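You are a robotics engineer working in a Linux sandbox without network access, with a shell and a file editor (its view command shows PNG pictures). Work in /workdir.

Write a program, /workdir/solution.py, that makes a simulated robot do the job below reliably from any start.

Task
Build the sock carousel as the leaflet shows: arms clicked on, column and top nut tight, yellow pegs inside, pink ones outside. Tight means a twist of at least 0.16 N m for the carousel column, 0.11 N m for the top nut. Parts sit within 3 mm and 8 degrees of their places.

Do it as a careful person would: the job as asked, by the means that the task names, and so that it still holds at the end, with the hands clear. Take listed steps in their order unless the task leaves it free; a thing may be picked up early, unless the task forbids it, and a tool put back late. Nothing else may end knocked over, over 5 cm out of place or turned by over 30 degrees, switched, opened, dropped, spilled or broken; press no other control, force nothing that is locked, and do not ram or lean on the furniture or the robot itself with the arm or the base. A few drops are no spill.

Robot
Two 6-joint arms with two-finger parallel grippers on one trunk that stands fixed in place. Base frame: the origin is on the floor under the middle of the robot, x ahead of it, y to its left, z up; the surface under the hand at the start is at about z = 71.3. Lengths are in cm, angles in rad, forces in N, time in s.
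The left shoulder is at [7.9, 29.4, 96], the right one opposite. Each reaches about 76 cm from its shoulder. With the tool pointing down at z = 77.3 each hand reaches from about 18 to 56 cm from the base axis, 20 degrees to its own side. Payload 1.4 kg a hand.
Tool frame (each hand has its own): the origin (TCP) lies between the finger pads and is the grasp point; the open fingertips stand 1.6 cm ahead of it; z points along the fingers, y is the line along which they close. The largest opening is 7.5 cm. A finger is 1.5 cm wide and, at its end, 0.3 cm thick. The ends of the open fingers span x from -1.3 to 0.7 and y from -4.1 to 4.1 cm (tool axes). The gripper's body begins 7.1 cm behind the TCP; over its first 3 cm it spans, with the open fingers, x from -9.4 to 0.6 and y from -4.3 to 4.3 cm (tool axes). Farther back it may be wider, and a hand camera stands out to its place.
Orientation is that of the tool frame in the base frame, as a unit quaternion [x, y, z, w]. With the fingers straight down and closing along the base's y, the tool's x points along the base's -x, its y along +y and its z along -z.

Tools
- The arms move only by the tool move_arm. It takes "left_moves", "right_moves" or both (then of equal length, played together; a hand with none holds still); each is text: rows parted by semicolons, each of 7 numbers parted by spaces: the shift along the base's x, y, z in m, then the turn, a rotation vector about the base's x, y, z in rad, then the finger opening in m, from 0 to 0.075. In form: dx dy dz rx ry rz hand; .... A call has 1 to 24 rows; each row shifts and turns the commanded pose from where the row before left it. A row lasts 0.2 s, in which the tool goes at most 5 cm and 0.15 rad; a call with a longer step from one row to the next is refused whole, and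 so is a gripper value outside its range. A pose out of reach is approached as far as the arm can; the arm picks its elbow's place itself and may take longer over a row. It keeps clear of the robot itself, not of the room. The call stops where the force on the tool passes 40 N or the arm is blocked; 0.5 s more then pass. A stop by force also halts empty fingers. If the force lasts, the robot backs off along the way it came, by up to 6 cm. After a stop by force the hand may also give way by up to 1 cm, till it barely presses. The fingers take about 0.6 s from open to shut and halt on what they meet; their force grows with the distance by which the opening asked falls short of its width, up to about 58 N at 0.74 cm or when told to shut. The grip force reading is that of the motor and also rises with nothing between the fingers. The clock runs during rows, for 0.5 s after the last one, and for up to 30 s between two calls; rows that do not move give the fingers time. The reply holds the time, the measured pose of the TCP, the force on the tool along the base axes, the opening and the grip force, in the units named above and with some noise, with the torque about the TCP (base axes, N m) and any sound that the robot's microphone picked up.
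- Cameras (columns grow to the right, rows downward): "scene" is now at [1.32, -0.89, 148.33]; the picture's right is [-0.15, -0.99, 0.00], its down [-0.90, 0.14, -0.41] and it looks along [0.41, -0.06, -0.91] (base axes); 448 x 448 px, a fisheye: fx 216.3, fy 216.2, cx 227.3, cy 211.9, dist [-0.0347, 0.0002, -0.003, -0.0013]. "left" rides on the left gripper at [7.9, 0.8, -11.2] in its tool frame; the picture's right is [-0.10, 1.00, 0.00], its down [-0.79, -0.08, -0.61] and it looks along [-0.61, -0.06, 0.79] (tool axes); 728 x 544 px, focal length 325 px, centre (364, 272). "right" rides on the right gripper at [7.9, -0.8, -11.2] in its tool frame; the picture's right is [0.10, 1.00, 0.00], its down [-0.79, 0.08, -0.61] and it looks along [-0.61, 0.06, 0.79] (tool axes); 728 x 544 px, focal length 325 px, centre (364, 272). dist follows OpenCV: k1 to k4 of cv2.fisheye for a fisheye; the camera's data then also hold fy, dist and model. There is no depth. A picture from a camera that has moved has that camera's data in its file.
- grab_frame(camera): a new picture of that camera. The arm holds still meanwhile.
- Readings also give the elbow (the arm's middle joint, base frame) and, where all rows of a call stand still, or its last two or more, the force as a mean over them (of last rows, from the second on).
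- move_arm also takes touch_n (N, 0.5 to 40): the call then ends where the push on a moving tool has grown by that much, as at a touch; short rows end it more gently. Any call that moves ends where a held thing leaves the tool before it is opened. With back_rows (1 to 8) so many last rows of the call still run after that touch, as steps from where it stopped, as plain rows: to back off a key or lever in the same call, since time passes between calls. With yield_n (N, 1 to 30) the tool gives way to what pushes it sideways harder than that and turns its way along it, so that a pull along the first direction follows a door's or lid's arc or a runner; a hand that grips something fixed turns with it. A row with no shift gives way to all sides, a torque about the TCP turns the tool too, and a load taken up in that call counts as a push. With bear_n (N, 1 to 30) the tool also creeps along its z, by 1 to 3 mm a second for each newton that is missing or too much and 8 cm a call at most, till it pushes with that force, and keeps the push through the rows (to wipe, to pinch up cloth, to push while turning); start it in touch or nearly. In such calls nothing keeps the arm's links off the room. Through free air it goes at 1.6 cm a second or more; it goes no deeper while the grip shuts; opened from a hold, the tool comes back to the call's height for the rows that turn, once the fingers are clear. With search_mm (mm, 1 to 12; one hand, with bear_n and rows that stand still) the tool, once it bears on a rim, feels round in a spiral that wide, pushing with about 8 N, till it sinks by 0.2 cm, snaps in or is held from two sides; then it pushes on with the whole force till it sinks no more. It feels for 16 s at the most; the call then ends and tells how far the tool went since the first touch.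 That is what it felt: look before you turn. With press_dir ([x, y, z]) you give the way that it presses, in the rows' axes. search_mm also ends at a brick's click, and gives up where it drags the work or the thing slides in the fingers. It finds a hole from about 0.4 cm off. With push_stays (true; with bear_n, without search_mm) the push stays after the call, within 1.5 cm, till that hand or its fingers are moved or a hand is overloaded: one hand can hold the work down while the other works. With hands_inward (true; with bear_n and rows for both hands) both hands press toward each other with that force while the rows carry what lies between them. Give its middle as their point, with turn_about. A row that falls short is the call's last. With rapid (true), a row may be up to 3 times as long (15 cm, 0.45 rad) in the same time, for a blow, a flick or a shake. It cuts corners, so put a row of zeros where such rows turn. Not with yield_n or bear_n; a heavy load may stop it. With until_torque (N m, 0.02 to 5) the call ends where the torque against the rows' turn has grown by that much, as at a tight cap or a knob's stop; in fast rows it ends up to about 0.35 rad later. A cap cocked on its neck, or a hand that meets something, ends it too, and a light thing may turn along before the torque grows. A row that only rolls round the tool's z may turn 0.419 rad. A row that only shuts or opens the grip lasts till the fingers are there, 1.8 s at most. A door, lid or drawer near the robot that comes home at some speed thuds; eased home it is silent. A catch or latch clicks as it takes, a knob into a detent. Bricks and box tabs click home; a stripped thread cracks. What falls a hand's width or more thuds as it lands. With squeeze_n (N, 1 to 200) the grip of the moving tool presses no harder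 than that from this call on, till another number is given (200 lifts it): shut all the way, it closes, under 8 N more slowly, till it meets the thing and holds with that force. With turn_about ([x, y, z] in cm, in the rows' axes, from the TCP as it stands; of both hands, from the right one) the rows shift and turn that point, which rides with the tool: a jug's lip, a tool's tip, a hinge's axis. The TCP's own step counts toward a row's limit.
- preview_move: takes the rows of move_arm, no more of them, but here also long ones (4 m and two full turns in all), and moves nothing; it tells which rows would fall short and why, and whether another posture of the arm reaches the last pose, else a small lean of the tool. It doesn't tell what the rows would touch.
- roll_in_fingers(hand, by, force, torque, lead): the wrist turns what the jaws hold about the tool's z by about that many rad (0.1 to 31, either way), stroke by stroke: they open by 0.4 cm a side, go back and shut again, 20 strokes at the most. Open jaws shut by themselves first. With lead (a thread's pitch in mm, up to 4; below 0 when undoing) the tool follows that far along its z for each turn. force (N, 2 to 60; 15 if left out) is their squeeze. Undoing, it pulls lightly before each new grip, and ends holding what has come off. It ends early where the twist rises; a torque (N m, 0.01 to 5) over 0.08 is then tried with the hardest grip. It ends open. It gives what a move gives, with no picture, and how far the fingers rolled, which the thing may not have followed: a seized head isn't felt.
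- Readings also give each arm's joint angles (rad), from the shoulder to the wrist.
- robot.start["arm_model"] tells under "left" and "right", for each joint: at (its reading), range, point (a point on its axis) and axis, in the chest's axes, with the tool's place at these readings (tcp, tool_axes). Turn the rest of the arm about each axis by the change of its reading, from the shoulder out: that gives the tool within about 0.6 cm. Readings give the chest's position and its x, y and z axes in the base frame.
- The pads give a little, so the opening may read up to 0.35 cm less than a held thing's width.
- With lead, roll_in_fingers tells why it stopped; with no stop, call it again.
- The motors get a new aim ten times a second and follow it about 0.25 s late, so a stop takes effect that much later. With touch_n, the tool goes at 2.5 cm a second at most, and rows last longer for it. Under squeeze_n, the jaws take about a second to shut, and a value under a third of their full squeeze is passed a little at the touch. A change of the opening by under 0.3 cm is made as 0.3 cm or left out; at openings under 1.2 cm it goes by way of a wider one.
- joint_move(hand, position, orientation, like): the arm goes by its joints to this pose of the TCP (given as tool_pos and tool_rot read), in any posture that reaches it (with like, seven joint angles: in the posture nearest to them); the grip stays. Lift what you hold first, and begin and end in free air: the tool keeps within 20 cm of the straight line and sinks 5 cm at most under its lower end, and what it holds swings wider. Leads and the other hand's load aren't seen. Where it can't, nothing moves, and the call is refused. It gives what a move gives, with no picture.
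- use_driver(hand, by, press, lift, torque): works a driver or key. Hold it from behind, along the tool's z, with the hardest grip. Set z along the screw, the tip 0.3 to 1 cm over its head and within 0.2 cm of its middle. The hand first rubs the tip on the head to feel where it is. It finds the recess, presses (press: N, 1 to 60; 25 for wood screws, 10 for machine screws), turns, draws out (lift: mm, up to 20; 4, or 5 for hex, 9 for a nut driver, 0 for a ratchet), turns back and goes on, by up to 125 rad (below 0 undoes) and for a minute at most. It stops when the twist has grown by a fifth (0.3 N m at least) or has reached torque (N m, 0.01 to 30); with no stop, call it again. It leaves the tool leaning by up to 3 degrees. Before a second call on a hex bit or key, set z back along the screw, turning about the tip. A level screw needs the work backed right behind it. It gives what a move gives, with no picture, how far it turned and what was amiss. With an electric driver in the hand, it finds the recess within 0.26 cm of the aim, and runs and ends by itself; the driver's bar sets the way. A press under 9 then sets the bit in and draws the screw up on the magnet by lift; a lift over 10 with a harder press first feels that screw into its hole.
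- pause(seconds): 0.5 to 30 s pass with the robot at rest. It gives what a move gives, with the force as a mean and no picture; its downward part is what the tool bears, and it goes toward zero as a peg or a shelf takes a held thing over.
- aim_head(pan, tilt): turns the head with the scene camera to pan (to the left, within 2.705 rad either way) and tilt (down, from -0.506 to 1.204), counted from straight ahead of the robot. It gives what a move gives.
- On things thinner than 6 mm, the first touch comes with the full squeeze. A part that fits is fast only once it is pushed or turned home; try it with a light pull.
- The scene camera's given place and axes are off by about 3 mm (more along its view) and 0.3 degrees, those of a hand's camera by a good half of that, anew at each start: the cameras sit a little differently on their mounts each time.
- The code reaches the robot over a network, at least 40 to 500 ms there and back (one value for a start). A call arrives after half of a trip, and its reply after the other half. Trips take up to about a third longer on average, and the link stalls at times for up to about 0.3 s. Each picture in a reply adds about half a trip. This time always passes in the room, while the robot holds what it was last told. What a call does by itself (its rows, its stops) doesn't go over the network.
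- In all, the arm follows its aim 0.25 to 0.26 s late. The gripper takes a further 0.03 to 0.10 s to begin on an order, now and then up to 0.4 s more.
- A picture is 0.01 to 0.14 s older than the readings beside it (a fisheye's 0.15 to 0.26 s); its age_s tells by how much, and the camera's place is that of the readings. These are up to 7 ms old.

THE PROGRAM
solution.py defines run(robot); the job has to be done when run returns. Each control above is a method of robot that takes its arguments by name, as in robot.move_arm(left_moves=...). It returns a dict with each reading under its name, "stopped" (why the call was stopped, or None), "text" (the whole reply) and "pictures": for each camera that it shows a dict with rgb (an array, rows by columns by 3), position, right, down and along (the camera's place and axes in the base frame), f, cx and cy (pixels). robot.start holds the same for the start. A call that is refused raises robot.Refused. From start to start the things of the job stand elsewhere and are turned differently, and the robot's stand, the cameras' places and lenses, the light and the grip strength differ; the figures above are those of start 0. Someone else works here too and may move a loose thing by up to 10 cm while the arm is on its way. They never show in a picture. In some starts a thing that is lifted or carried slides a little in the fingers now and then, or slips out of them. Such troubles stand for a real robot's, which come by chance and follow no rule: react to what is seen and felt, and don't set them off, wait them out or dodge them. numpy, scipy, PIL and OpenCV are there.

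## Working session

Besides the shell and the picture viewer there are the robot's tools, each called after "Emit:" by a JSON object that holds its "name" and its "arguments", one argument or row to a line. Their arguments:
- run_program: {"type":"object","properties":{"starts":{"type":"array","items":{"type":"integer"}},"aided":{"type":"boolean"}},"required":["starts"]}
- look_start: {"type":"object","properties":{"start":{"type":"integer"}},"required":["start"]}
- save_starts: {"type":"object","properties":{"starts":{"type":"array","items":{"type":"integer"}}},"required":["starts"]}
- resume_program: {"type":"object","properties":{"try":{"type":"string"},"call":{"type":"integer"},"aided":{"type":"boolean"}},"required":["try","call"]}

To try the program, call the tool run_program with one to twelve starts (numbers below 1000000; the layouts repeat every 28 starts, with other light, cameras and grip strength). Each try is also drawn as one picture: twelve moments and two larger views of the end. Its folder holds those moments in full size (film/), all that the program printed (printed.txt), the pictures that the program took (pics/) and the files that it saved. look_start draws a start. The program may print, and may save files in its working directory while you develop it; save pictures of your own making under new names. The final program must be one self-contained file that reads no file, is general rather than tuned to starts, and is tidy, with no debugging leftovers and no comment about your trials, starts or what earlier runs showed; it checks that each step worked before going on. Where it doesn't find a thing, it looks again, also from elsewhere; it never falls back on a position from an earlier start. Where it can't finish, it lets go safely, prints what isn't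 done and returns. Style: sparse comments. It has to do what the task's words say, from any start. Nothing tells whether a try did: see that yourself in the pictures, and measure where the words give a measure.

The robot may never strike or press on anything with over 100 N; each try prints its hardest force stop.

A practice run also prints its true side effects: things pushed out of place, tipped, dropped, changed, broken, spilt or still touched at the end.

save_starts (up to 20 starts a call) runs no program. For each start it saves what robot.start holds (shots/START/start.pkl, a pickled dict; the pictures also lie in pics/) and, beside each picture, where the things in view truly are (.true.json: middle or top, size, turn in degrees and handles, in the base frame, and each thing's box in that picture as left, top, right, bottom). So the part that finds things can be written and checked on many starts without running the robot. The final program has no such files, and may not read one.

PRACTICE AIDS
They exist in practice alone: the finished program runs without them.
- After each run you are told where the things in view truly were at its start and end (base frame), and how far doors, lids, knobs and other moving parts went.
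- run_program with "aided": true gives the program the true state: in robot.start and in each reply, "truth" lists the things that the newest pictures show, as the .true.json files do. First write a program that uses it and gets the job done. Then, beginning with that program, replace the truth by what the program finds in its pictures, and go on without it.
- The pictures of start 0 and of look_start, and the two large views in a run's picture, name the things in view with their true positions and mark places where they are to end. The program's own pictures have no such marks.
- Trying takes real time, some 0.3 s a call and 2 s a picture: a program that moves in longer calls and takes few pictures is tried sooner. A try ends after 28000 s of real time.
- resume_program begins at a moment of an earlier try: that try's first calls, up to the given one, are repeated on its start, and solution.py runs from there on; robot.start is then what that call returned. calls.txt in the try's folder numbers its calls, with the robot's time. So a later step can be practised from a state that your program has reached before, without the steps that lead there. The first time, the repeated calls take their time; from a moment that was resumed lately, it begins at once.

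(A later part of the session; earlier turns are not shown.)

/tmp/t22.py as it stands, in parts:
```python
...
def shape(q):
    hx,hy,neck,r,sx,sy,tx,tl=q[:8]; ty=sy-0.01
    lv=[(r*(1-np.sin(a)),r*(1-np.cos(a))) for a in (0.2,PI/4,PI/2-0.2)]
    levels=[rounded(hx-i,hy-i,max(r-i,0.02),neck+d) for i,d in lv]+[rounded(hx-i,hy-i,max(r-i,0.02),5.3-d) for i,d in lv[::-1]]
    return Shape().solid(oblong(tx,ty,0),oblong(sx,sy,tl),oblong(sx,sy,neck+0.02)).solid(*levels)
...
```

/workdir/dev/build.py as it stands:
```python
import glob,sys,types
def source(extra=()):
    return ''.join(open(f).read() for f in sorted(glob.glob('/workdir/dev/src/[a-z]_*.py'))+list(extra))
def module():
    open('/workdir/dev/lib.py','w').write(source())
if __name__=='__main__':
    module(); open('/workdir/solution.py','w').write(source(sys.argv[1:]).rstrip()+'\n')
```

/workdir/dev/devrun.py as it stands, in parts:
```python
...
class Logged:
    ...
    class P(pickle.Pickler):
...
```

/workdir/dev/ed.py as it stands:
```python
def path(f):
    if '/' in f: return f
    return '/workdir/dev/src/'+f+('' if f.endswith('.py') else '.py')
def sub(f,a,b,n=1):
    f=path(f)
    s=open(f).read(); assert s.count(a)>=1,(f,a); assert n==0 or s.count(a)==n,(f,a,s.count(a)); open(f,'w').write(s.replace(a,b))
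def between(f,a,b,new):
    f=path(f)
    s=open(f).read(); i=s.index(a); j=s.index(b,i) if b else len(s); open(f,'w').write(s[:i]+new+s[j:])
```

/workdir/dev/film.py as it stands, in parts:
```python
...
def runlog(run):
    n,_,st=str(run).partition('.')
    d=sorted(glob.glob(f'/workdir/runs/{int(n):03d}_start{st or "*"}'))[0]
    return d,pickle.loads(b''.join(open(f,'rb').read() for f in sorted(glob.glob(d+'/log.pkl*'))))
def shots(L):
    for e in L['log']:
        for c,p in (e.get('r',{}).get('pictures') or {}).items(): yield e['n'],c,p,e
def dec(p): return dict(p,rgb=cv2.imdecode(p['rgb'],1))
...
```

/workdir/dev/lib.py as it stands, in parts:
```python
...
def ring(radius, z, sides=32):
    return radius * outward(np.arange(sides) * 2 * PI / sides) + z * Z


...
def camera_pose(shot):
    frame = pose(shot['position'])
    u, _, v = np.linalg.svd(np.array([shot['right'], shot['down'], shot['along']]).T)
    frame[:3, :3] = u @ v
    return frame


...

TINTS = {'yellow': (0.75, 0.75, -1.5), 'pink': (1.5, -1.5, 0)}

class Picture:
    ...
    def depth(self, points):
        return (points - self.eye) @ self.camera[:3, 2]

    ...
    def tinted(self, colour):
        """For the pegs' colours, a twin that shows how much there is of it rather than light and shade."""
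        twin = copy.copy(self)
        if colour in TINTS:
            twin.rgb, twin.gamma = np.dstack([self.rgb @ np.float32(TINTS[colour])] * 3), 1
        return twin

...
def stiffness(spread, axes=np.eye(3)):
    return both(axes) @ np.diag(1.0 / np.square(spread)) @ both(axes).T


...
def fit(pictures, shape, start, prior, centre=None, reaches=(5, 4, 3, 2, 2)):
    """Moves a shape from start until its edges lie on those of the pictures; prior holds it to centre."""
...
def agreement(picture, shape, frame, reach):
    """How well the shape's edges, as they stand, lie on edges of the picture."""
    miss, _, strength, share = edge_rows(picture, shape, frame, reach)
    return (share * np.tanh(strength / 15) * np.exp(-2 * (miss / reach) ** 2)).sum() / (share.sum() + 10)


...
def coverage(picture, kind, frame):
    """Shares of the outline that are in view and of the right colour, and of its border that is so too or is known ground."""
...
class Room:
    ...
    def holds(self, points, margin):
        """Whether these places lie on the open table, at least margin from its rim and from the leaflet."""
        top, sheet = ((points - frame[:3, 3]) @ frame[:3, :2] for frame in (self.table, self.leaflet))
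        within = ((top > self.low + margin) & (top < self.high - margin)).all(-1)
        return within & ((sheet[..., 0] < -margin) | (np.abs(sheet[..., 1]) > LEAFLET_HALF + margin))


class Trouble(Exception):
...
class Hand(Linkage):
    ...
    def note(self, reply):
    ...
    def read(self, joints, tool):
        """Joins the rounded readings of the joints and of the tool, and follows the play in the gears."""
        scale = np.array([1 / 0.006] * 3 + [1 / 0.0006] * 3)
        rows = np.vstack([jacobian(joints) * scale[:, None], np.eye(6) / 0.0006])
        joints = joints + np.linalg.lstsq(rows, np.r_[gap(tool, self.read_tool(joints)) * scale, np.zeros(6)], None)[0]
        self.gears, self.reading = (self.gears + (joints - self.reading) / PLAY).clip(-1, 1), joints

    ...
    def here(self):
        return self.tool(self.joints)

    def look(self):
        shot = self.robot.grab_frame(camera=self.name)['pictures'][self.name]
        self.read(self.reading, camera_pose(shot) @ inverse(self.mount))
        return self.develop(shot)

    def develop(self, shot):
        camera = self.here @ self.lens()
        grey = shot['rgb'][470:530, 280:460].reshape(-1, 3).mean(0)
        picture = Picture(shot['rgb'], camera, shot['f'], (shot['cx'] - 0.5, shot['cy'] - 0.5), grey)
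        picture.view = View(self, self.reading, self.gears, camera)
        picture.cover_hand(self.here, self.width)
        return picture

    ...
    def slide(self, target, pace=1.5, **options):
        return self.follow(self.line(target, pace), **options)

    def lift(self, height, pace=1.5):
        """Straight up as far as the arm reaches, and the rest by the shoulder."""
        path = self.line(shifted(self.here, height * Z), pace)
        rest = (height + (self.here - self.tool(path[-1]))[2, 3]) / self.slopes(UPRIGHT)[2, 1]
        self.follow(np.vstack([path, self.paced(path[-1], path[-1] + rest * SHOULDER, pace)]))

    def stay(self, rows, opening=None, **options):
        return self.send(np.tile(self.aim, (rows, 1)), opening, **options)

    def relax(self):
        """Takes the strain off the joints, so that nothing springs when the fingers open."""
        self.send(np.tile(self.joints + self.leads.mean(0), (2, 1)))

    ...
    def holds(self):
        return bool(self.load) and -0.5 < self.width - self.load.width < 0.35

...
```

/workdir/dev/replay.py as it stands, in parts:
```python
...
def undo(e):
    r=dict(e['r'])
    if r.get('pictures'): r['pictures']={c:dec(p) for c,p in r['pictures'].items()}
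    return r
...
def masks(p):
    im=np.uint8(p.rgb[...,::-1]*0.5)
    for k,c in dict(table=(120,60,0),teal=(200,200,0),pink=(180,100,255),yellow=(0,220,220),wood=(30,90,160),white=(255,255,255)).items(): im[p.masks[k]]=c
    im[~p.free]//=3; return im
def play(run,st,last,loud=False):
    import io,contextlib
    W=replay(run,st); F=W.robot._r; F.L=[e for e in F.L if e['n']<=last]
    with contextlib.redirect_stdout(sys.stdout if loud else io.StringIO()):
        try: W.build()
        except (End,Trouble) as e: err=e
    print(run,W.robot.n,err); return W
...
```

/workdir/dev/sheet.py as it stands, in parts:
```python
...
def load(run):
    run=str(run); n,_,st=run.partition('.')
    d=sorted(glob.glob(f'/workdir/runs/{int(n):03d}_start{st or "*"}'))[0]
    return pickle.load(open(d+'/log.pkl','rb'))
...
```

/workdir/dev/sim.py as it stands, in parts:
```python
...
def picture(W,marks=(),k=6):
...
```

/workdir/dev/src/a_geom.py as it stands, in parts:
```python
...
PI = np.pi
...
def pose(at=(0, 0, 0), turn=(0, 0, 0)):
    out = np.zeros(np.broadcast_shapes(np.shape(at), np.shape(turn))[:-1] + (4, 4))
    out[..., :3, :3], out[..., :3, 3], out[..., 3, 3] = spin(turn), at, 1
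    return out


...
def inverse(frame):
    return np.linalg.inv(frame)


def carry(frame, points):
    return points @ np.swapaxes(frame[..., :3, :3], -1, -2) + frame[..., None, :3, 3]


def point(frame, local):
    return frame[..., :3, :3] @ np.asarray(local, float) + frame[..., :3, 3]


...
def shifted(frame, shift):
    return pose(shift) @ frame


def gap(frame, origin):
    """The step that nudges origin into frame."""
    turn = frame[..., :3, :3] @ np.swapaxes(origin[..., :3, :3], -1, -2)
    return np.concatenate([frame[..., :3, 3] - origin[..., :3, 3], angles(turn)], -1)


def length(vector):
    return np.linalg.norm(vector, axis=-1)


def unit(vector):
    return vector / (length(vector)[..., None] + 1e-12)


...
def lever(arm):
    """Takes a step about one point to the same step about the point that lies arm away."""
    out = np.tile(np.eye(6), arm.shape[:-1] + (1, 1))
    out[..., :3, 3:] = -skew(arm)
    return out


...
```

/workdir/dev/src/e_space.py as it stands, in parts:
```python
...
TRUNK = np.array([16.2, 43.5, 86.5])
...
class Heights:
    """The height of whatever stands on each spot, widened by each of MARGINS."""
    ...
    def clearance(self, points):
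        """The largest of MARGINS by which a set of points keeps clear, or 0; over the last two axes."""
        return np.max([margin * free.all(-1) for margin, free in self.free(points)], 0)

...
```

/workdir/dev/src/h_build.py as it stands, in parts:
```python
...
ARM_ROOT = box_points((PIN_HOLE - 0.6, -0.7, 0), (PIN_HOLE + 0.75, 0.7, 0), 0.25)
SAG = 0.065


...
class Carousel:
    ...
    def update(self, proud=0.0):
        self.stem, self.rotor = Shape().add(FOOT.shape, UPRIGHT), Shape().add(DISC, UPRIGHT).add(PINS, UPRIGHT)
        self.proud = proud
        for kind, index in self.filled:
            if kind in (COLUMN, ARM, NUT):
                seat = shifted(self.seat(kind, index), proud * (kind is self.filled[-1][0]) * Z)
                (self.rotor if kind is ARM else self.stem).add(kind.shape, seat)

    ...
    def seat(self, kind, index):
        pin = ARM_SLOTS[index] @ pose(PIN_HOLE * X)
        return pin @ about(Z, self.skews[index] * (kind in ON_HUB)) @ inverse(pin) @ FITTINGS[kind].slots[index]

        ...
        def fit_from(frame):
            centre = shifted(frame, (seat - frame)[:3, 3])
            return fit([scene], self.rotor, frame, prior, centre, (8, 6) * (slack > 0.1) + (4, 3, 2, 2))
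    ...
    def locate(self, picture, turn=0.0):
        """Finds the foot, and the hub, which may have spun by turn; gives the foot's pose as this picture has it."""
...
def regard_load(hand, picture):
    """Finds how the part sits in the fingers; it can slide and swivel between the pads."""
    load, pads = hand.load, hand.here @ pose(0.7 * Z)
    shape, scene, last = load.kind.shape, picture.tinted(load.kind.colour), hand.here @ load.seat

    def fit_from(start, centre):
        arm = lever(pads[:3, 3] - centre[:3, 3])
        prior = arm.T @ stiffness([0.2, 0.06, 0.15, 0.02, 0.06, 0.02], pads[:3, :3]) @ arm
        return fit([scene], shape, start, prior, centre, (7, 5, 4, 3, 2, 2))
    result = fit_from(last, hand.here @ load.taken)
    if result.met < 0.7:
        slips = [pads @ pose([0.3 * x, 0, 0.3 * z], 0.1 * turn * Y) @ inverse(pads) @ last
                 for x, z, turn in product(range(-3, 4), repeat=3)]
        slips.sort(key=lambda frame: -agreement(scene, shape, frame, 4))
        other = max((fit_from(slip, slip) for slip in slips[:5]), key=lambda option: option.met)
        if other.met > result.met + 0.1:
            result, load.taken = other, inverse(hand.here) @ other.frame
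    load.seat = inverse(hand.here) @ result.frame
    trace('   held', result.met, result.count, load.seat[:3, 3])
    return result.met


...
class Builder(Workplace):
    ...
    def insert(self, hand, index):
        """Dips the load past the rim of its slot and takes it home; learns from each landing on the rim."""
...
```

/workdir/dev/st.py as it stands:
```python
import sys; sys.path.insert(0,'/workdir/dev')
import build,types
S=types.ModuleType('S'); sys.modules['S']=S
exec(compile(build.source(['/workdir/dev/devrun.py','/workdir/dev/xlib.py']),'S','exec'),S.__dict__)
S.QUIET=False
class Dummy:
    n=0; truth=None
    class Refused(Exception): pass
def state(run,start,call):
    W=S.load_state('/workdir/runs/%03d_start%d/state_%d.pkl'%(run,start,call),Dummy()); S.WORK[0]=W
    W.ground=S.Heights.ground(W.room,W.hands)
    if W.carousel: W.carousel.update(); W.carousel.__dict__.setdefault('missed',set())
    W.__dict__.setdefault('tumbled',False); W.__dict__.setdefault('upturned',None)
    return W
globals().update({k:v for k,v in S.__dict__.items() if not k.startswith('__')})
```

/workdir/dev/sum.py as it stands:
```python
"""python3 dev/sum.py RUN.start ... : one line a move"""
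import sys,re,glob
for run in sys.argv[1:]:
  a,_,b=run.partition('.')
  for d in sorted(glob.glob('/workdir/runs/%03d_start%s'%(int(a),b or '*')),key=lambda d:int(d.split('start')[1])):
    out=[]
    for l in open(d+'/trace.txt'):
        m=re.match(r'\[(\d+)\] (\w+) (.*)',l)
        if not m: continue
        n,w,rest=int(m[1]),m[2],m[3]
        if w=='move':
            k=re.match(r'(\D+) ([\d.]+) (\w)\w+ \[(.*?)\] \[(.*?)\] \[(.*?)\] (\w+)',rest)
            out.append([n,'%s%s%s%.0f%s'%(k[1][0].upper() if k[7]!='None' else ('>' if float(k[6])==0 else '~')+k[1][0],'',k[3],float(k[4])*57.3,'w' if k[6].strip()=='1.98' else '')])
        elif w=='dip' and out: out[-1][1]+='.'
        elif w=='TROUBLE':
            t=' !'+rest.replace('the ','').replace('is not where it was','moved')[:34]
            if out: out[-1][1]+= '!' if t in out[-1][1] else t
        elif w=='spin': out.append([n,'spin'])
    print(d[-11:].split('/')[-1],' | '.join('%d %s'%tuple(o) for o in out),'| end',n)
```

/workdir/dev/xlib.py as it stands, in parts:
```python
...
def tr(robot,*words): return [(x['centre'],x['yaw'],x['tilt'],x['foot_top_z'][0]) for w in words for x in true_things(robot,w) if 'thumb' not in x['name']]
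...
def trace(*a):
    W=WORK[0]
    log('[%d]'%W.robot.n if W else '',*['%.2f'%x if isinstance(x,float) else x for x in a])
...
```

```bash
cd /workdir && cat > /tmp/e.py <<'E'
from ed import *
sub('h_build',"""                carousel.update()
                hand.lift(5)
                return
        raise Trouble('the %s does not get tight' % kind.name)
""","""                carousel.update()
                self.draw_out(hand, opening)
                hand.lift(5)
                carousel.locate(hand.look(), PI / 4)
                return
        raise Trouble('the %s does not get tight' % kind.name)

    def way_out(self):
        \"\"\"A free way for a carousel that stands so near the trunk that its outer pegs would touch that.\"\"\"
        ways = (ELBOW_ROOM - self.carousel.frame[0, 3]) * (X + np.outer([0, -0.25, 0.25, -0.5, 0.5], Y))
        swept = carry(self.carousel.frame, ring(6.6, 0.2, 90)) + np.linspace(0.2, 1, 9)[:, None, None, None] * ways[:, None]
        heights = Heights(self.ground, [(part.kind.shape, part.frame) for part in self.map.parts])
        free = (heights.clearance(swept) >= 0.3).all(0) & self.room.holds(self.carousel.frame[:3, 3] + ways, 6)
        return ways[free.argmax()] if free.any() and ways[0, 0] > 0.5 else None

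    def draw_out(self, hand, opening):
        way = self.way_out()
        trace('way out', way)
        if way is not None:
            hand.stay(1, 0, squeeze_n=200)
            start = hand.here
            hand.slide(shifted(start, way + 0.3 * Z), 0.3, push=3, way=Z + unit(way))
            trace('drawn', gap(hand.here, start), hand.force, tr(hand.robot, 'column', 'foot'))
            hand.slide(shifted(hand.here, (start - hand.here)[2, 3] * Z), 0.2)
            hand.relax()
            self.carousel.frame = shifted(self.carousel.frame, (hand.here - start)[:3, 3] * (X + Y))
            hand.stay(2, opening)
            trace('left', gap(hand.here, start), hand.force, tr(hand.robot, 'column', 'foot'))
""")
sub('h_build',"SAG = 0.065\n","SAG, ELBOW_ROOM = 0.065, TRUNK[0] + 11.5\n")
E
dev/py /tmp/e.py; ls runs/066_start81/state_3* runs/066_start62/state_2* runs/066_start80/state_1* runs/060_start39/state* | tr '\n' ' '; cat > /tmp/t.py <<'E'
from st import *
for a in [(66,81,335),(66,62,248),(66,80,169),(66,81,728),(66,62,570)]:
    W=state(*a); print(a,W.carousel.frame[:2,3],W.way_out(),[(p.kind.name,(p.middle-W.carousel.frame[:3,3])[:2].round(1)) for p in W.map.parts if length(p.middle-W.carousel.frame[:3,3])<19])
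E
dev/py /tmp/t.py
```

```text
runs/060_start39/state_1020.pkl runs/060_start39/state_106.pkl runs/060_start39/state_1067.pkl runs/060_start39/state_1091.pkl runs/060_start39/state_1116.pkl runs/060_start39/state_1161.pkl runs/060_start39/state_127.pkl runs/060_start39/state_356.pkl runs/060_start39/state_423.pkl runs/060_start39/state_435.pkl runs/060_start39/state_44.pkl runs/060_start39/state_443.pkl runs/060_start39/state_492.pkl runs/060_start39/state_527.pkl runs/060_start39/state_554.pkl runs/060_start39/state_593.pkl runs/060_start39/state_622.pkl runs/060_start39/state_63.pkl runs/060_start39/state_665.pkl runs/060_start39/state_689.pkl runs/060_start39/state_773.pkl runs/060_start39/state_804.pkl runs/060_start39/state_854.pkl runs/060_start39/state_86.pkl runs/060_start39/state_906.pkl runs/060_start39/state_954.pkl runs/060_start39/state_988.pkl runs/066_start62/state_248.pkl runs/066_start62/state_280.pkl runs/066_start80/state_104.pkl runs/066_start80/state_169.pkl runs/066_start80/state_189.pkl runs/066_start81/state_335.pkl runs/066_start81/state_368.pkl (66, 81, 335) [23.36 21.31] [4.34 0.   0.  ] [('arm', array([  0.7, -15.4]))]
(66, 62, 248) [26.46 21.27] [1.24 0.   0.  ] [('yellow peg', array([ -4.7, -15.1]))]
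(66, 80, 169) [27.53 25.47] None [('arm', array([ 11.2, -14.5])), ('yellow peg', array([13.6, -2.6])), ('pink peg', array([ -2.4, -18.2])), ('arm', array([ 14.6, -11.6]))]
(66, 81, 728) [23.31 21.26] [4.39 0.   0.  ] []
(66, 62, 570) [26.35 21.21] [1.35 0.   0.  ] [('yellow peg', array([ -4.6, -15. ]))]
```

```bash
cd /workdir && sed -i 's/TRUNK\[0\] + 11.5/TRUNK[0] + 11.6/' dev/src/h_build.py; python3 dev/sum.py 66.56 | cut -c250-1200; awk -F'[][]' '$2>=814 && $2<=960' runs/066_start56/trace.txt | cut -c1-210 | grep -v "land\|search\|  arm \|miss" | head -120
```

```text
40 Pl20. | 783 Pl0. | 814 Pl40.......... !pink peg has not stayed in its pla | 1060 Pr40w.. !pink peg does not come in line  | 1167 ~pl0w | 1191 ~pl-27w | 1212 Pl10. | 1245 ~pl47w | 1264 ~pr42w | 1286 ~pr25w | 1308 ~pl52w | 1336 ~pl-27 | 1359 Pl20. | end 1396
   [814] met 0.91/134 0.76/288 dz -0.02 spun [ 0.03 -0.03 -0.01] [  0.4  -0.4 121.5] [(121.0, 0)] 
[814] inspect pink peg 1 -0.02 met 0.90 58.31 colour 0.99 0.56
[814] unseen 0
[814] move pink peg 2.78 left [0.7] [1.05] [1.38] 2 [ 41.57 -13.74  76.65]
[816] confirm pink peg 0.95 55.23 0.98 1.00 [ 0.11 -0.06 -0.09  0.    0.    0.01] [-0.03 -0.    0.02]
[820] confirm pink peg 0.89 68.66 0.99 1.00 [ 0.19  0.09 -0.04 -0.   -0.    0.01] [ 0.08  0.01 -0.04]
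[825]    held 0.86 73.96 [ 4.06 -0.02  3.92]
   [825] met 0.00/0 0.98/86 0.99/85 dz 0.00 spun [ 0.03 -0.03 -0.01] [  0.1   0.1 121.3] [(121.0, 0)]  ERR pink lean 40 along -0.54 prior -0.54 lat 0.27
[827]    held 0.78 74.12 [ 4.3  -0.    3.86]
   [827] met 0.00/0 0.99/91 0.99/74 dz 0.00 spun [ 0.03 -0.03 -0.01] [ -0.1   0.3 120.9] [(121.0, 0)]  ERR pink lean 40 along -0.46 prior -0.46 lat 0.25
[833]    held 0.81 73.91 [ 4.09 -0.01  4.06]
   [833] met 0.00/0 0.99/100 0.99/83 dz 0.00 spun [ 0.03 -0.03 -0.01] [  0.2   0.3 120.8] [(121.0, 0)]  ERR pink lean 40 along -0.34 prior -0.46 lat 0.22
[838]    held 0.77 73.12 [ 4.35 -0.    3.78]
   [838] met 0.00/0 0.97/102 0.97/73 dz 0.00 spun [ 0.03 -0.03 -0.01] [  0.4   0.4 120.8] [(121.0, 0)]  ERR pink lean 40 along -0.45 prior -0.39 lat 0.33
[843]    held 0.79 74.28 [4.31 0.01 3.86]
   [843] met 0.00/0 0.95/102 0.97/72 dz 0.00 spun [ 0.03 -0.03 -0.01] [  0.2   0.4 120.9] [(121.0, 0)]  ERR pink lean 40 along -0.54 prior -0.53 lat 0.34
[844] dip 0.31 [-4.9  1.   6.1] [([35.8, 19.5, 85.5], -58.0, 2, 82.8), ([38.0, 15.7, 89.3], 120.0, 7, 86.6)]
   [845] met 0.00/0 0.92/96 0.91/74 dz 0.00 spun [ 0.03 -0.03 -0.01] [  1.1  -0.7 120.9] [(121.0, 1)]  ERR pink lean 40 along -0.36 prior -0.35 lat 0.19
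[845] sunk 0.07 [-0.02  0.03  0.03] [ 0.02 -0.26 -0.07]
[847]    held 0.85 73.91 [ 4.11 -0.01  4.03]
   [847] met 0.00/0 0.93/110 0.94/76 dz 0.00 spun [ 0.03 -0.03 -0.01] [ -0.    0.1 121.1] [(121.0, 0)]  ERR pink lean 40 along -0.32 prior -0.42 lat 0.21
[852]    held 0.79 74.29 [4.31 0.   3.82]
   [852] met 0.00/0 0.98/93 0.97/72 dz 0.00 spun [ 0.03 -0.03 -0.01] [  0.1   0.1 121.1] [(121.0, 0)]  ERR pink lean 40 along -0.51 prior -0.47 lat 0.27
[855]    held 0.85 71.88 [ 3.95 -0.02  4.17]
   [855] met 0.00/0 0.90/105 0.90/78 dz 0.00 spun [ 0.03 -0.03 -0.01] [ -0.3   0.3 121.3] [(121.0, 0)]  ERR pink lean 40 along -0.18 prior -0.38 lat 0.05
[862]    held 0.85 68.85 [ 4.06 -0.02  4.07]
   [862] met 0.00/0 0.89/96 0.87/75 dz 0.00 spun [ 0.03 -0.03 -0.01] [ -0.4   0.2 121.3] [(121.0, 0)]  ERR pink lean 40 along -0.36 prior -0.48 lat 0.22
[865]    held 0.78 74.29 [ 4.33 -0.    3.82]
   [865] met 0.00/0 0.97/96 0.96/76 dz 0.00 spun [ 0.03 -0.03 -0.01] [ -0.3   0.3 121.2] [(121.0, 0)]  ERR pink lean 40 along -0.46 prior -0.43 lat 0.31
[870] dip 0.27 [-6.4  3.4  4.3] [([35.9, 19.5, 85.5], -58.0, 2, 82.8), ([38.2, 15.6, 89.3], 119.0, 4, 86.6)]
   [871] met 0.00/0 0.86/83 0.95/79 dz 0.00 spun [ 0.03 -0.03 -0.01] [  0.9  -0.8 121.5] [(122.0, 1)]  ERR pink lean 40 along -0.24 prior -0.22 lat 0.30
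[871] sunk 0.10 [ 0.02 -0.03 -0.03] [ 0.17 -0.28 -0.1 ]
[873]    held 0.75 75.30 [4.38 0.   3.76]
   [873] met 0.00/0 0.81/93 0.89/73 dz 0.00 spun [ 0.03 -0.03 -0.01] [ -0.1  -0.1 121.7] [(122.0, 0)]  ERR pink lean 40 along -0.51 prior -0.43 lat 0.37
[878]    held 0.80 75.30 [4.36 0.   3.78]
   [878] met 0.00/0 0.90/95 0.91/75 dz 0.00 spun [ 0.03 -0.03 -0.01] [ -0.1   0.1 121.8] [(122.0, 0)]  ERR pink lean 40 along -0.52 prior -0.46 lat 0.35
[883]    held 0.77 75.14 [4.37 0.01 3.76]
   [883] met 0.00/0 0.89/93 0.88/73 dz 0.00 spun [ 0.03 -0.03 -0.01] [  0.    0.1 121.8] [(122.0, 0)]  ERR pink lean 40 along -0.66 prior -0.59 lat 0.38
[888]    held 0.78 76.31 [4.36 0.   3.76]
   [888] met 0.00/0 0.81/93 0.92/73 dz 0.00 spun [ 0.03 -0.03 -0.01] [  0.2   0.3 121.8] [(122.0, 0)]  ERR pink lean 40 along -0.56 prior -0.48 lat 0.35
[893]    held 0.78 75.13 [4.36 0.01 3.77]
   [893] met 0.00/0 0.94/92 0.92/73 dz 0.00 spun [ 0.03 -0.03 -0.01] [ -0.1   0.1 121.8] [(122.0, 0)]  ERR pink lean 40 along -0.63 prior -0.56 lat 0.31
[894] dip 0.23 [-5.8  3.   6.5] [([35.9, 19.5, 85.5], -57.0, 3, 82.8), ([38.4, 15.6, 89.3], 121.0, 3, 86.6)]
   [895] met 0.00/0 0.94/97 0.92/75 dz 0.00 spun [ 0.03 -0.03 -0.01] [  1.4  -1.1 122.1] [(122.0, 1)]  ERR pink lean 40 along -0.61 prior -0.53 lat 0.28
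[895] sunk -0.05 [ 0.02 -0.02 -0.02] [-0.02 -0.01  0.05]
[897]    held 0.81 76.15 [4.42 0.01 3.72]
   [897] met 0.00/0 0.89/94 0.93/71 dz 0.00 spun [ 0.03 -0.03 -0.01] [  0.1  -0.4 122.4] [(123.0, 0)]  ERR pink lean 40 along -0.52 prior -0.43 lat 0.38
[902]    held 0.80 73.10 [ 4.24 -0.    3.93]
   [902] met 0.00/0 0.90/95 0.91/75 dz 0.00 spun [ 0.03 -0.03 -0.01] [ -0.1   0.1 122.4] [(123.0, 0)]  ERR pink lean 40 along -0.40 prior -0.45 lat 0.26
[907]    held 0.70 73.12 [ 4.33 -0.    3.81]
   [907] met 0.00/0 0.98/94 0.99/74 dz 0.00 spun [ 0.03 -0.03 -0.01] [  0.2   0.2 122.3] [(123.0, 0)]  ERR pink lean 40 along -0.49 prior -0.45 lat 0.27
[912]    held 0.74 73.12 [4.3  0.   3.85]
   [912] met 0.00/0 0.98/90 0.99/73 dz 0.00 spun [ 0.03 -0.03 -0.01] [  0.2   0.1 122.5] [(123.0, 0)]  ERR pink lean 40 along -0.56 prior -0.56 lat 0.27
[917]    held 0.78 74.13 [4.31 0.   3.84]
   [917] met 0.00/0 0.94/92 0.95/74 dz 0.00 spun [ 0.03 -0.03 -0.01] [  0.1   0.  122.5] [(123.0, 0)]  ERR pink lean 40 along -0.52 prior -0.50 lat 0.34
[918] dip 0.22 [-5.7  2.7  6.3] [([36.0, 19.5, 85.5], -57.0, 2, 82.8), ([38.5, 15.6, 89.3], 121.0, 3, 86.6)]
   [919] met 0.00/0 0.90/80 0.92/72 dz 0.00 spun [ 0.03 -0.03 -0.01] [  1.2  -0.7 122.6] [(123.0, 1)]  ERR pink lean 40 along -0.56 prior -0.54 lat 0.28
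[919] sunk -0.03 [0.02 0.05 0.02] [ 0.1  -0.17  0.03]
[921]    held 0.77 74.14 [4.38 0.01 3.78]
   [921] met 0.00/0 0.95/94 0.93/74 dz 0.00 spun [ 0.03 -0.03 -0.01] [  0.1   0.1 122.9] [(123.0, 0)]  ERR pink lean 40 along -0.43 prior -0.38 lat 0.35
[926]    held 0.81 72.90 [ 4.   -0.04  4.09]
   [926] met 0.00/0 0.98/99 0.99/81 dz 0.00 spun [ 0.03 -0.03 -0.01] [  0.2   0.2 122.6] [(123.0, 0)]  ERR pink lean 40 along -0.32 prior -0.46 lat 0.20
[928]    held 0.80 68.69 [ 3.76 -0.04  4.35]
   [928] met 0.00/0 0.96/97 0.96/77 dz 0.00 spun [ 0.03 -0.03 -0.01] [  0.    0.2 122.8] [(123.0, 0)]  ERR pink lean 40 along -0.10 prior -0.44 lat 0.08
[933]    held 0.75 73.76 [ 4.09 -0.01  3.97]
   [933] met 0.00/0 0.98/97 0.99/77 dz 0.00 spun [ 0.03 -0.03 -0.01] [ -0.2   0.2 122.8] [(123.0, 0)]  ERR pink lean 40 along -0.45 prior -0.49 lat 0.12
[939]    held 0.74 73.77 [ 4.2  -0.01  3.95]
   [939] met 0.00/0 0.98/95 0.99/76 dz 0.00 spun [ 0.03 -0.03 -0.01] [  0.2   0.2 122.7] [(123.0, 0)]  ERR pink lean 40 along -0.40 prior -0.46 lat 0.20
[940] dip 0.29 [-4.4  1.1  6.7] [([36.0, 19.5, 85.5], -56.0, 2, 82.8), ([38.4, 15.9, 89.3], 123.0, 4, 86.6)]
   [941] met 0.00/0 0.98/92 0.99/81 dz 0.00 spun [ 0.03 -0.03 -0.01] [  1.6  -0.4 122.9] [(123.0, 1)]  ERR pink lean 40 along -0.47 prior -0.53 lat 0.22
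[941] sunk -0.02 [-0.    0.09  0.05] [ 0.05 -0.08  0.02]
[943]    held 0.70 73.77 [ 4.33 -0.    3.82]
   [943] met 0.00/0 0.98/95 0.99/76 dz 0.00 spun [ 0.03 -0.03 -0.01] [  0.1   0.1 123.1] [(123.0, 0)]  ERR pink lean 40 along -0.47 prior -0.44 lat 0.37
[948]    held 0.70 76.15 [4.41 0.01 3.71]
   [948] met 0.00/0 0.99/95 0.99/74 dz 0.00 spun [ 0.03 -0.03 -0.01] [  0.3   0.3 123. ] [(123.0, 0)]  ERR pink lean 40 along -0.57 prior -0.46 lat 0.41
[953]    held 0.74 76.15 [4.4  0.01 3.73]
   [953] met 0.00/0 0.99/95 0.99/75 dz 0.00 spun [ 0.03 -0.03 -0.01] [  0.3   0.3 123. ] [(123.0, 0)]  ERR pink lean 40 along -0.54 prior -0.46 lat 0.40
[958]    held 0.78 76.14 [4.39 0.   3.75]
   [958] met 0.00/0 0.99/94 0.99/75 dz 0.00 spun [ 0.03 -0.03 -0.01] [  0.3   0.3 123. ] [(123.0, 0)]  ERR pink lean 40 along -0.53 prior -0.46 lat 0.39
[959] dip 0.30 [-5.4  2.   5.6] [([36.0, 19.6, 85.5], -56.0, 2, 82.8), ([38.4, 15.8, 89.3], 123.0, 4, 86.6)]
   [960] met 0.00/0 0.99/92 0.99/78 dz 0.00 spun [ 0.03 -0.03 -0.01] [  1.5  -0.6 123.2] [(123.0, 1)]  ERR pink lean 40 along -0.63 prior -0.55 lat 0.32
[960] sunk -0.04 [-0.11  0.06  0.07] [-0.16  0.03  0.04]
```

```bash
cd /workdir && cat > /tmp/t.py <<'E'
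import cv2,numpy as np,sys
sys.path.insert(0,'/workdir/dev')
from film import *
d,L=runlog('66.56'); P={n:p for n,c,p,e in shots(L)}
ims=[]
for n in (825,928,948):
    a=cv2.imread(d+'/ov_%04d.jpg'%n); print(a.shape)
    ims.append(cv2.resize(a,(600,555)))
raw=[cv2.resize(dec(P[n])['rgb'][100:285,260:460,::-1],(600,555),interpolation=cv2.INTER_CUBIC) for n in (825,928,948)]
cv2.imwrite('/workdir/dev/a.png',np.vstack([np.hstack(ims),np.hstack(raw)]))
E
python3 /tmp/t.py
```

```text
(740, 800, 3)
(740, 800, 3)
(740, 800, 3)
```

View /workdir/dev/a.png

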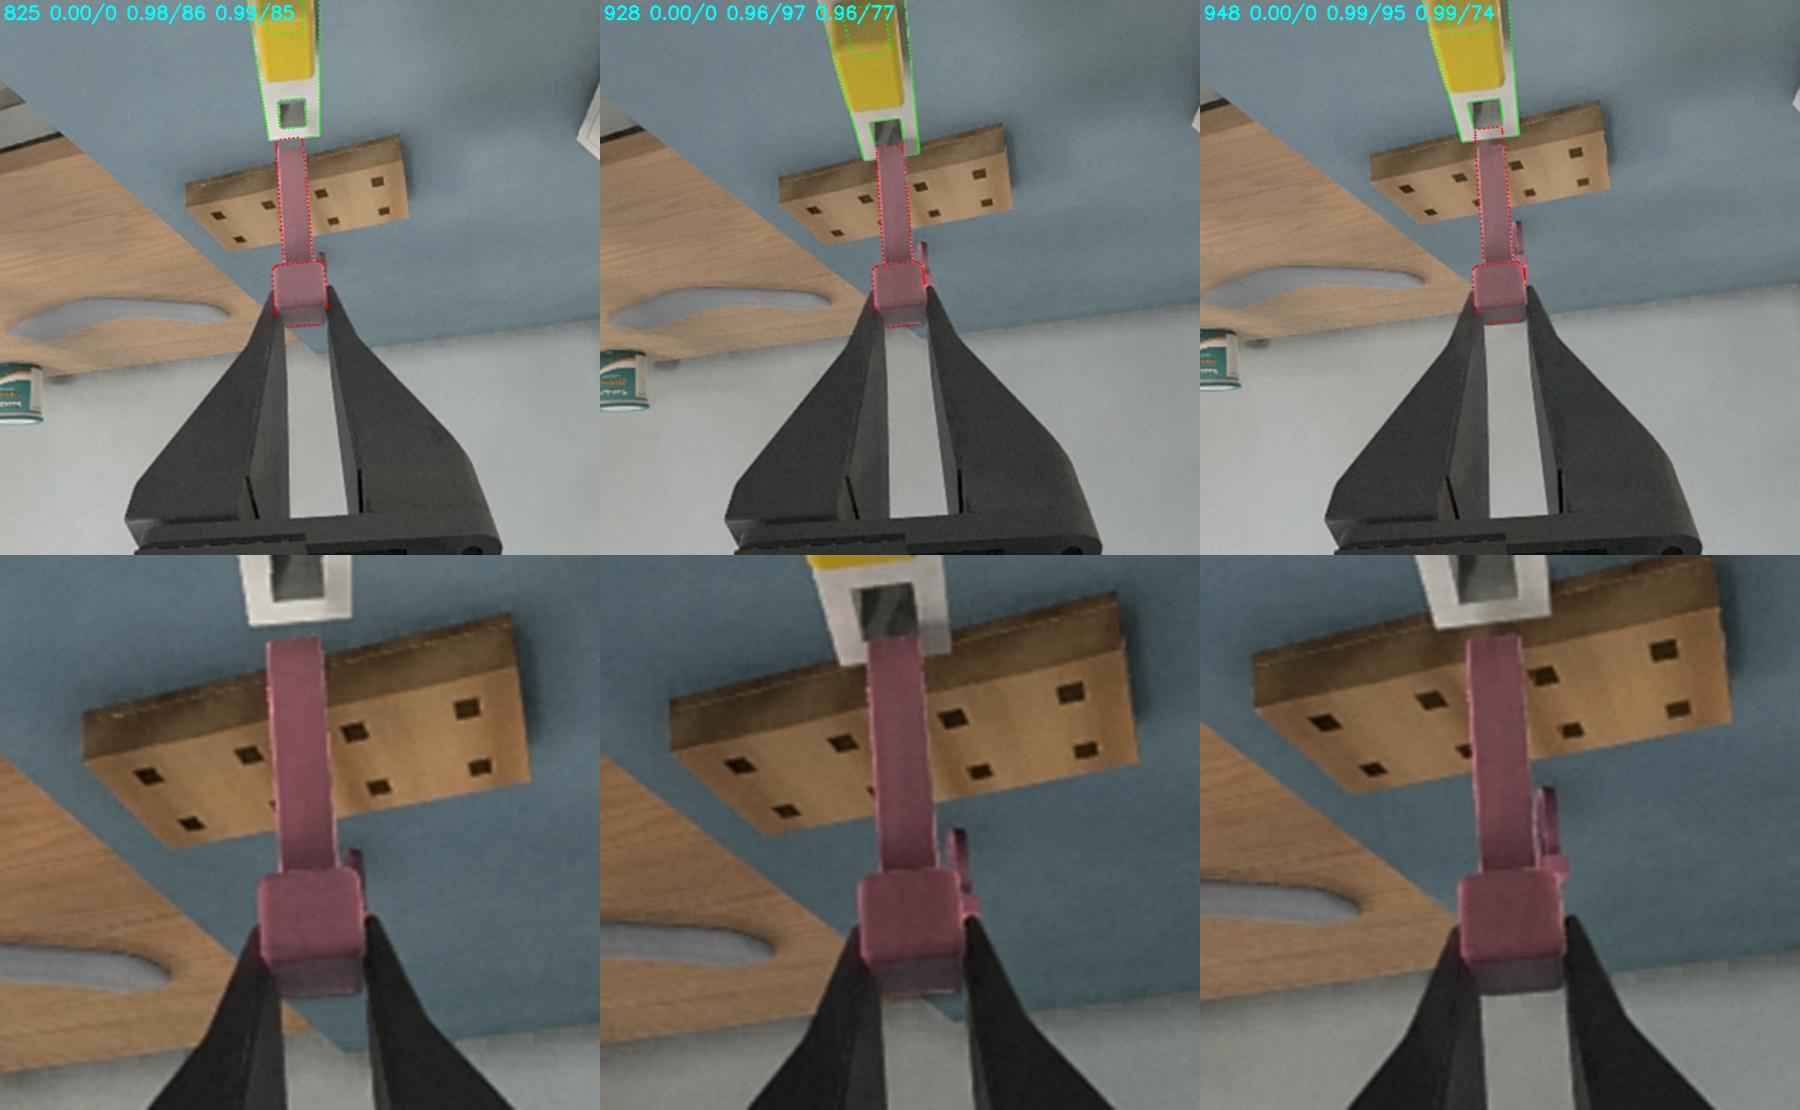

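```bash
cd /workdir && cat > /tmp/t.py <<'E'
from replay import *
import io,contextlib
QUIET=True
def frames(run,st,first,calls):
    W=play(run,st,first); h=[h for h in W.hands if h.load][0]; taken=h.load.taken.copy()
    d,L=runlog(run); out=[]
    for e in L['log']:
        if first<e['n']<=max(calls) and 'r' in e:
            r=undo(e)
            if e['kind']!='grab_frame': h.note(r)
            elif e['n'] in calls:
                shot=r['pictures'][h.name]; h.read(h.reading,camera_pose(shot)@inverse(h.mount)); pic=h.develop(shot); row=[]
                for tint in [(1.5,-1.5,0),(1.3,-2,0.7),(1.1,-2.1,1.0)]:
                    TINTS['pink']=tint; h.load.seat=h.load.taken=taken
                    m=regard_load(h,pic); row.append('%.2f %s'%(m,h.load.seat[:3,3].round(2)))
                print(e['n'],taken[:3,3].round(2),' | '.join(row))
    TINTS['pink']=(1.5,-1.5,0)
frames('66.56',814,824,[825,827,833,838,843,873,928,948])
frames('66.57',654,663,range(663,672))
frames('66.61',632,641,range(641,652))
frames('66.64',657,666,range(666,680))
E
dev/py /tmp/t.py 2>&1 | grep -v held
```

```text
66.56 824 
825 [3.38 0.   4.85] 0.86 [ 4.06 -0.02  3.92] | 0.81 [ 4.1  -0.01  3.86] | 0.81 [ 4.05 -0.01  3.99]
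827 [3.38 0.   4.85] 0.72 [4.3  0.01 3.62] | 0.79 [ 3.8  -0.04  4.01] | 0.83 [ 3.71 -0.05  4.43]
833 [3.38 0.   4.85] 0.83 [ 3.83 -0.02  4.02] | 0.79 [ 3.67 -0.05  4.65] | 0.77 [ 3.67 -0.05  4.65]
838 [3.38 0.   4.85] 0.71 [ 3.66 -0.07  4.66] | 0.77 [ 3.66 -0.06  4.64] | 0.79 [ 3.66 -0.06  4.64]
843 [3.38 0.   4.85] 0.85 [ 3.75 -0.04  4.42] | 0.79 [ 3.67 -0.05  4.64] | 0.81 [ 3.67 -0.05  4.62]
873 [3.38 0.   4.85] 0.85 [ 4.11 -0.02  4.08] | 0.88 [ 3.83 -0.03  4.02] | 0.86 [ 3.83 -0.02  4.02]
928 [3.38 0.   4.85] 0.77 [4.27 0.01 3.64] | 0.81 [4.27 0.01 3.64] | 0.85 [ 3.89 -0.02  4.18]
948 [3.38 0.   4.85] 0.74 [ 3.8  -0.05  4.05] | 0.78 [ 4.18 -0.01  3.89] | 0.78 [ 3.82 -0.03  4.02]
66.57 663 
664 [1.7 0.  5.8] 0.81 [ 1.76 -0.03  5.68] | 0.94 [ 1.77 -0.04  5.66] | 0.94 [ 1.77 -0.05  5.66]
666 [1.7 0.  5.8] 0.90 [ 1.76 -0.01  5.68] | 0.90 [ 1.77 -0.03  5.66] | 0.90 [ 1.77 -0.03  5.66]
669 [1.7 0.  5.8] 0.89 [ 1.79 -0.01  5.64] | 0.89 [ 1.79 -0.02  5.62] | 0.92 [ 1.78 -0.02  5.63]
671 [1.7 0.  5.8] 0.82 [1.64 0.01 5.71] | 0.84 [1.66 0.   5.7 ] | 0.84 [1.66 0.   5.7 ]
66.61 641 
643 [0.68 0.   5.84] 0.85 [0.83 0.06 5.77] | 0.90 [0.82 0.05 5.76] | 0.95 [0.82 0.05 5.77]
647 [0.68 0.   5.84] 0.73 [0.93 0.03 5.73] | 0.84 [0.93 0.03 5.72] | 0.90 [0.92 0.03 5.72]
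649 [0.68 0.   5.84] 0.88 [0.75 0.04 5.82] | 0.94 [0.76 0.04 5.81] | 0.94 [0.76 0.03 5.81]
66.64 666 
667 [0.58 0.   5.84] 0.88 [0.67 0.08 5.78] | 0.84 [0.72 0.08 5.76] | 0.83 [0.73 0.08 5.76]
669 [0.58 0.   5.84] 0.85 [0.53 0.07 5.85] | 0.76 [0.53 0.06 5.85] | 0.72 [0.53 0.06 5.85]
672 [0.58 0.   5.84] 0.77 [0.59 0.04 5.84] | 0.77 [0.59 0.04 5.82] | 0.70 [0.59 0.04 5.82]
674 [0.58 0.   5.84] 0.76 [0.61 0.04 5.82] | 0.70 [0.62 0.05 5.82] | 0.70 [0.62 0.05 5.81]
678 [0.58 0.   5.84] 0.77 [0.58 0.01 5.85] | 0.70 [ 0.58 -0.    5.85] | 0.65 [ 0.57 -0.01  5.84]
```

```bash
cd /workdir && cat > /tmp/t.py <<'E'
from replay import *
def frames(run,st,first,calls):
    W=play(run,st,first); h=[h for h in W.hands if h.load][0]; taken=h.load.taken.copy()
    d,L=runlog(run); out=[]
    for e in L['log']:
        if first<e['n']<=max(calls) and 'r' in e:
            r=undo(e)
            if e['kind']!='grab_frame': h.note(r)
            elif e['n'] in calls:
                shot=r['pictures'][h.name]; h.read(h.reading,camera_pose(shot)@inverse(h.mount)); pic=h.develop(shot); row=[]
                load,pads=h.load,h.here@pose(0.7*Z); shape,scene=load.kind.shape,pic.tinted(load.kind.colour); centre=h.here@taken
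                arm = lever(pads[:3, 3] - centre[:3, 3])
                prior = arm.T @ stiffness([0.2, 0.06, 0.15, 0.02, 0.06, 0.02], pads[:3, :3]) @ arm
                R=[]
                for t,z in product((-0.1,-0.05,0,0.05,0.1,0.15),(-0.25,0,0.25)):
                    f=fit([scene],shape,pads@pose([z,0,0],t*Y)@inverse(pads)@centre,prior,centre,(7,5,4,3,2,2)); c=coverage(pic,load.kind,f.frame)
                    s=inverse(h.here)@f.frame
                    R.append((f.met+2*(c[1]-c[2]),f.met,c[1],c[2],s[0,3],s[2,3],gap(s,taken)[4]))
                R=sorted(set(tuple(np.round(r,2)) for r in R),reverse=True)
                print(e['n']); print(np.array(R)[[0,1,2,len(R)//2,-1]])
                if e['n']==calls[-1]: cv2.imwrite('/workdir/dev/a.png',cv2.resize(np.hstack([masks(pic)[100:285,260:460],np.uint8((scene.rgb[100:285,260:460]+80).clip(0,255))]),None,fx=3,fy=3))
TINTS['pink']=(1.2,-2,0.8)
frames('66.56',814,824,[825,833,873,928,948])
E
dev/py /tmp/t.py 2>&1 | grep -v held
```

```text
66.56 824 
825
[[2.47 0.58 0.99 0.04 3.67 4.64 0.04]
 [2.47 0.57 0.99 0.04 3.67 4.64 0.04]
 [2.47 0.57 0.99 0.04 3.67 4.63 0.04]
 [2.47 0.57 0.99 0.04 3.67 4.63 0.04]
 [2.45 0.56 0.99 0.04 3.67 4.64 0.04]]
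833
[[2.67 0.81 0.93 0.   3.89 4.47 0.08]
 [2.67 0.78 0.95 0.   3.67 4.65 0.03]
 [2.66 0.76 0.95 0.   3.67 4.65 0.03]
 [2.67 0.78 0.95 0.   3.67 4.65 0.03]
 [2.66 0.76 0.95 0.   3.67 4.65 0.03]]
873
[[2.64 0.76 0.94 0.   3.87 4.5  0.07]
 [2.55 0.64 0.96 0.   3.68 4.66 0.03]
 [2.55 0.64 0.95 0.   3.68 4.65 0.03]
 [2.54 0.63 0.96 0.   3.68 4.66 0.03]
 [2.54 0.63 0.95 0.   3.68 4.65 0.03]]
928
Traceback (most recent call last):
  File "/tmp/t.py", line 23, in <module>
    frames('66.56',814,824,[825,833,873,928,948])
    ~~~~~~^^^^^^^^^^^^^^^^^^^^^^^^^^^^^^^^^^^^^^^
  File "/tmp/t.py", line 20, in frames
    print(e['n']); print(np.array(R)[[0,1,2,len(R)//2,-1]])
                         ~~~~~~~~~~~^^^^^^^^^^^^^^^^^^^^^^
IndexError: index 1 is out of bounds for axis 0 with size 1
```

View /workdir/dev/a.png

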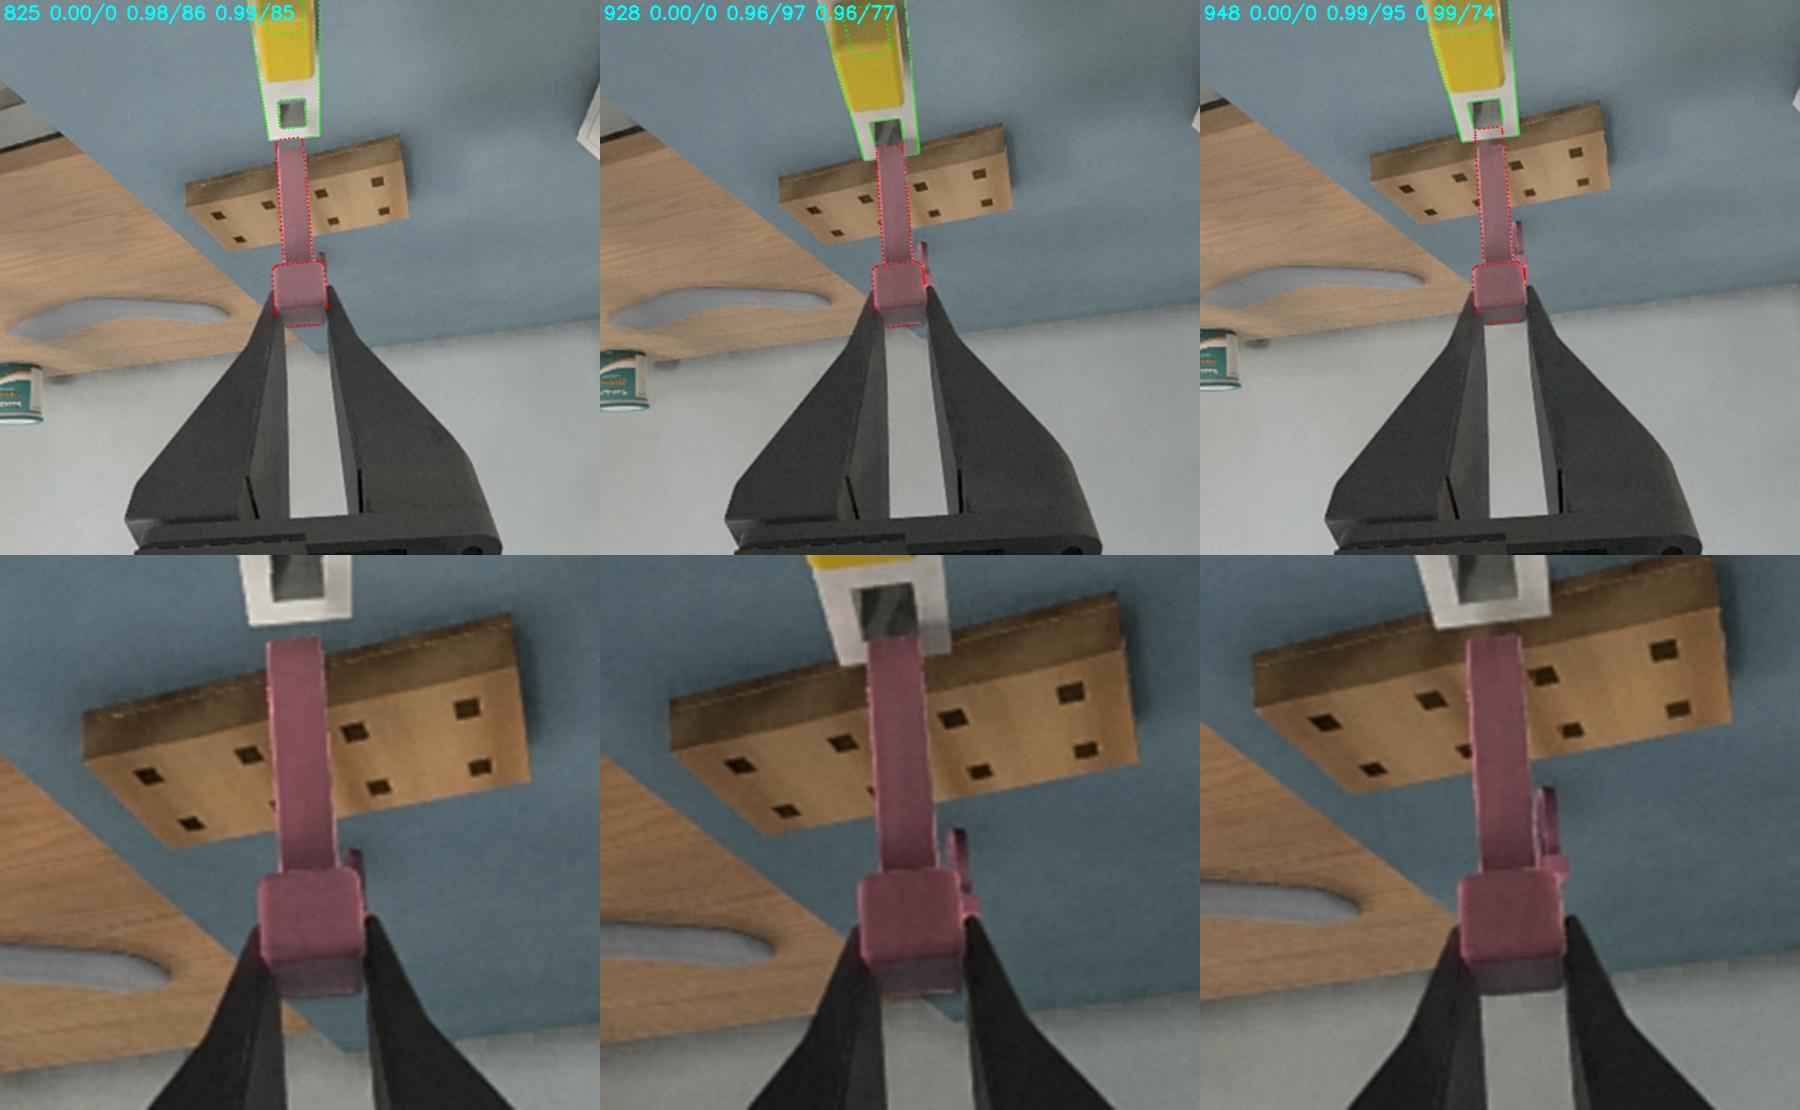

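```bash
cd /workdir && cat > /tmp/e.py <<'E'
from ed import *
sub('c_vision',"'pink': (1.5, -1.5, 0)","'pink': (1.3, -2, 0.7)")
between('h_build',"        other = max((fit_from(slip, slip)","    load.seat = inverse(hand.here) @ result.frame",'''        other = max((fit_from(slip, slip) for slip in slips[:5]), key=merit)
        trace('   slip', result.met, other.met, merit(result), merit(other), gap(inverse(hand.here) @ other.frame, load.seat))
        if merit(other) > merit(result) + 0.1:
            result, load.taken = other, inverse(hand.here) @ other.frame
''')
sub('h_build',"""    result = fit_from(last, hand.here @ load.taken)
""","""
    def merit(option):
        depths = [picture.depth(point(frame, shape.middle)) for frame in (option.frame, last)]
        return agreement(scene, shape, option.frame, 3) - 0.1 * np.ptp(depths)
    result = fit_from(last, hand.here @ load.taken)
""")
E
dev/py /tmp/e.py; python3 - <<'E'
import glob,re,numpy as np
for f in sorted(glob.glob('/workdir/runs/06[2-6]_start*/trace.txt')):
    last=None; kind=None; st=0
    for l in open(f):
        m=re.match(r'\[(\d+)\] move (\w+)',l)
        if m: kind=m.group(2); last=None; st=int(m.group(1))
        m=re.match(r'\[(\d+)\] +held (\S+) \S+ \[(.*)\]',l)
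        if m:
            s=np.array(m.group(3).split(),float)
            if last is not None and np.linalg.norm(s-last)>0.45 and not (f[-12:-10]=='56' and 814<st+1<1060) or float(m.group(2))<0.55: print(f[14:25],st,m.group(1),kind,m.group(2),last,s)
            last=s
E
```

```text
065_start63 61 73 pink 0.54 None [-4.45  0.07  5.02]
065_start63 498 509 arm 0.53 None [-3.98 -0.16  1.66]
065_start63 498 516 arm 0.62 [-3.98 -0.16  1.66] [-3.34 -0.18  0.97]
065_start63 498 518 arm 0.53 [-3.34 -0.18  0.97] [-3.3  -0.18  0.98]
066_start59 365 376 arm 0.75 [-4.1  -0.06 -0.17] [-3.9  -0.07 -0.75]
066_start59 365 403 arm 0.74 [-3.91 -0.09 -0.74] [-4.14 -0.08 -0.2 ]
066_start59 440 466 arm 0.13 [ 3.17 -0.02  0.9 ] [3.08 0.03 0.89]
```

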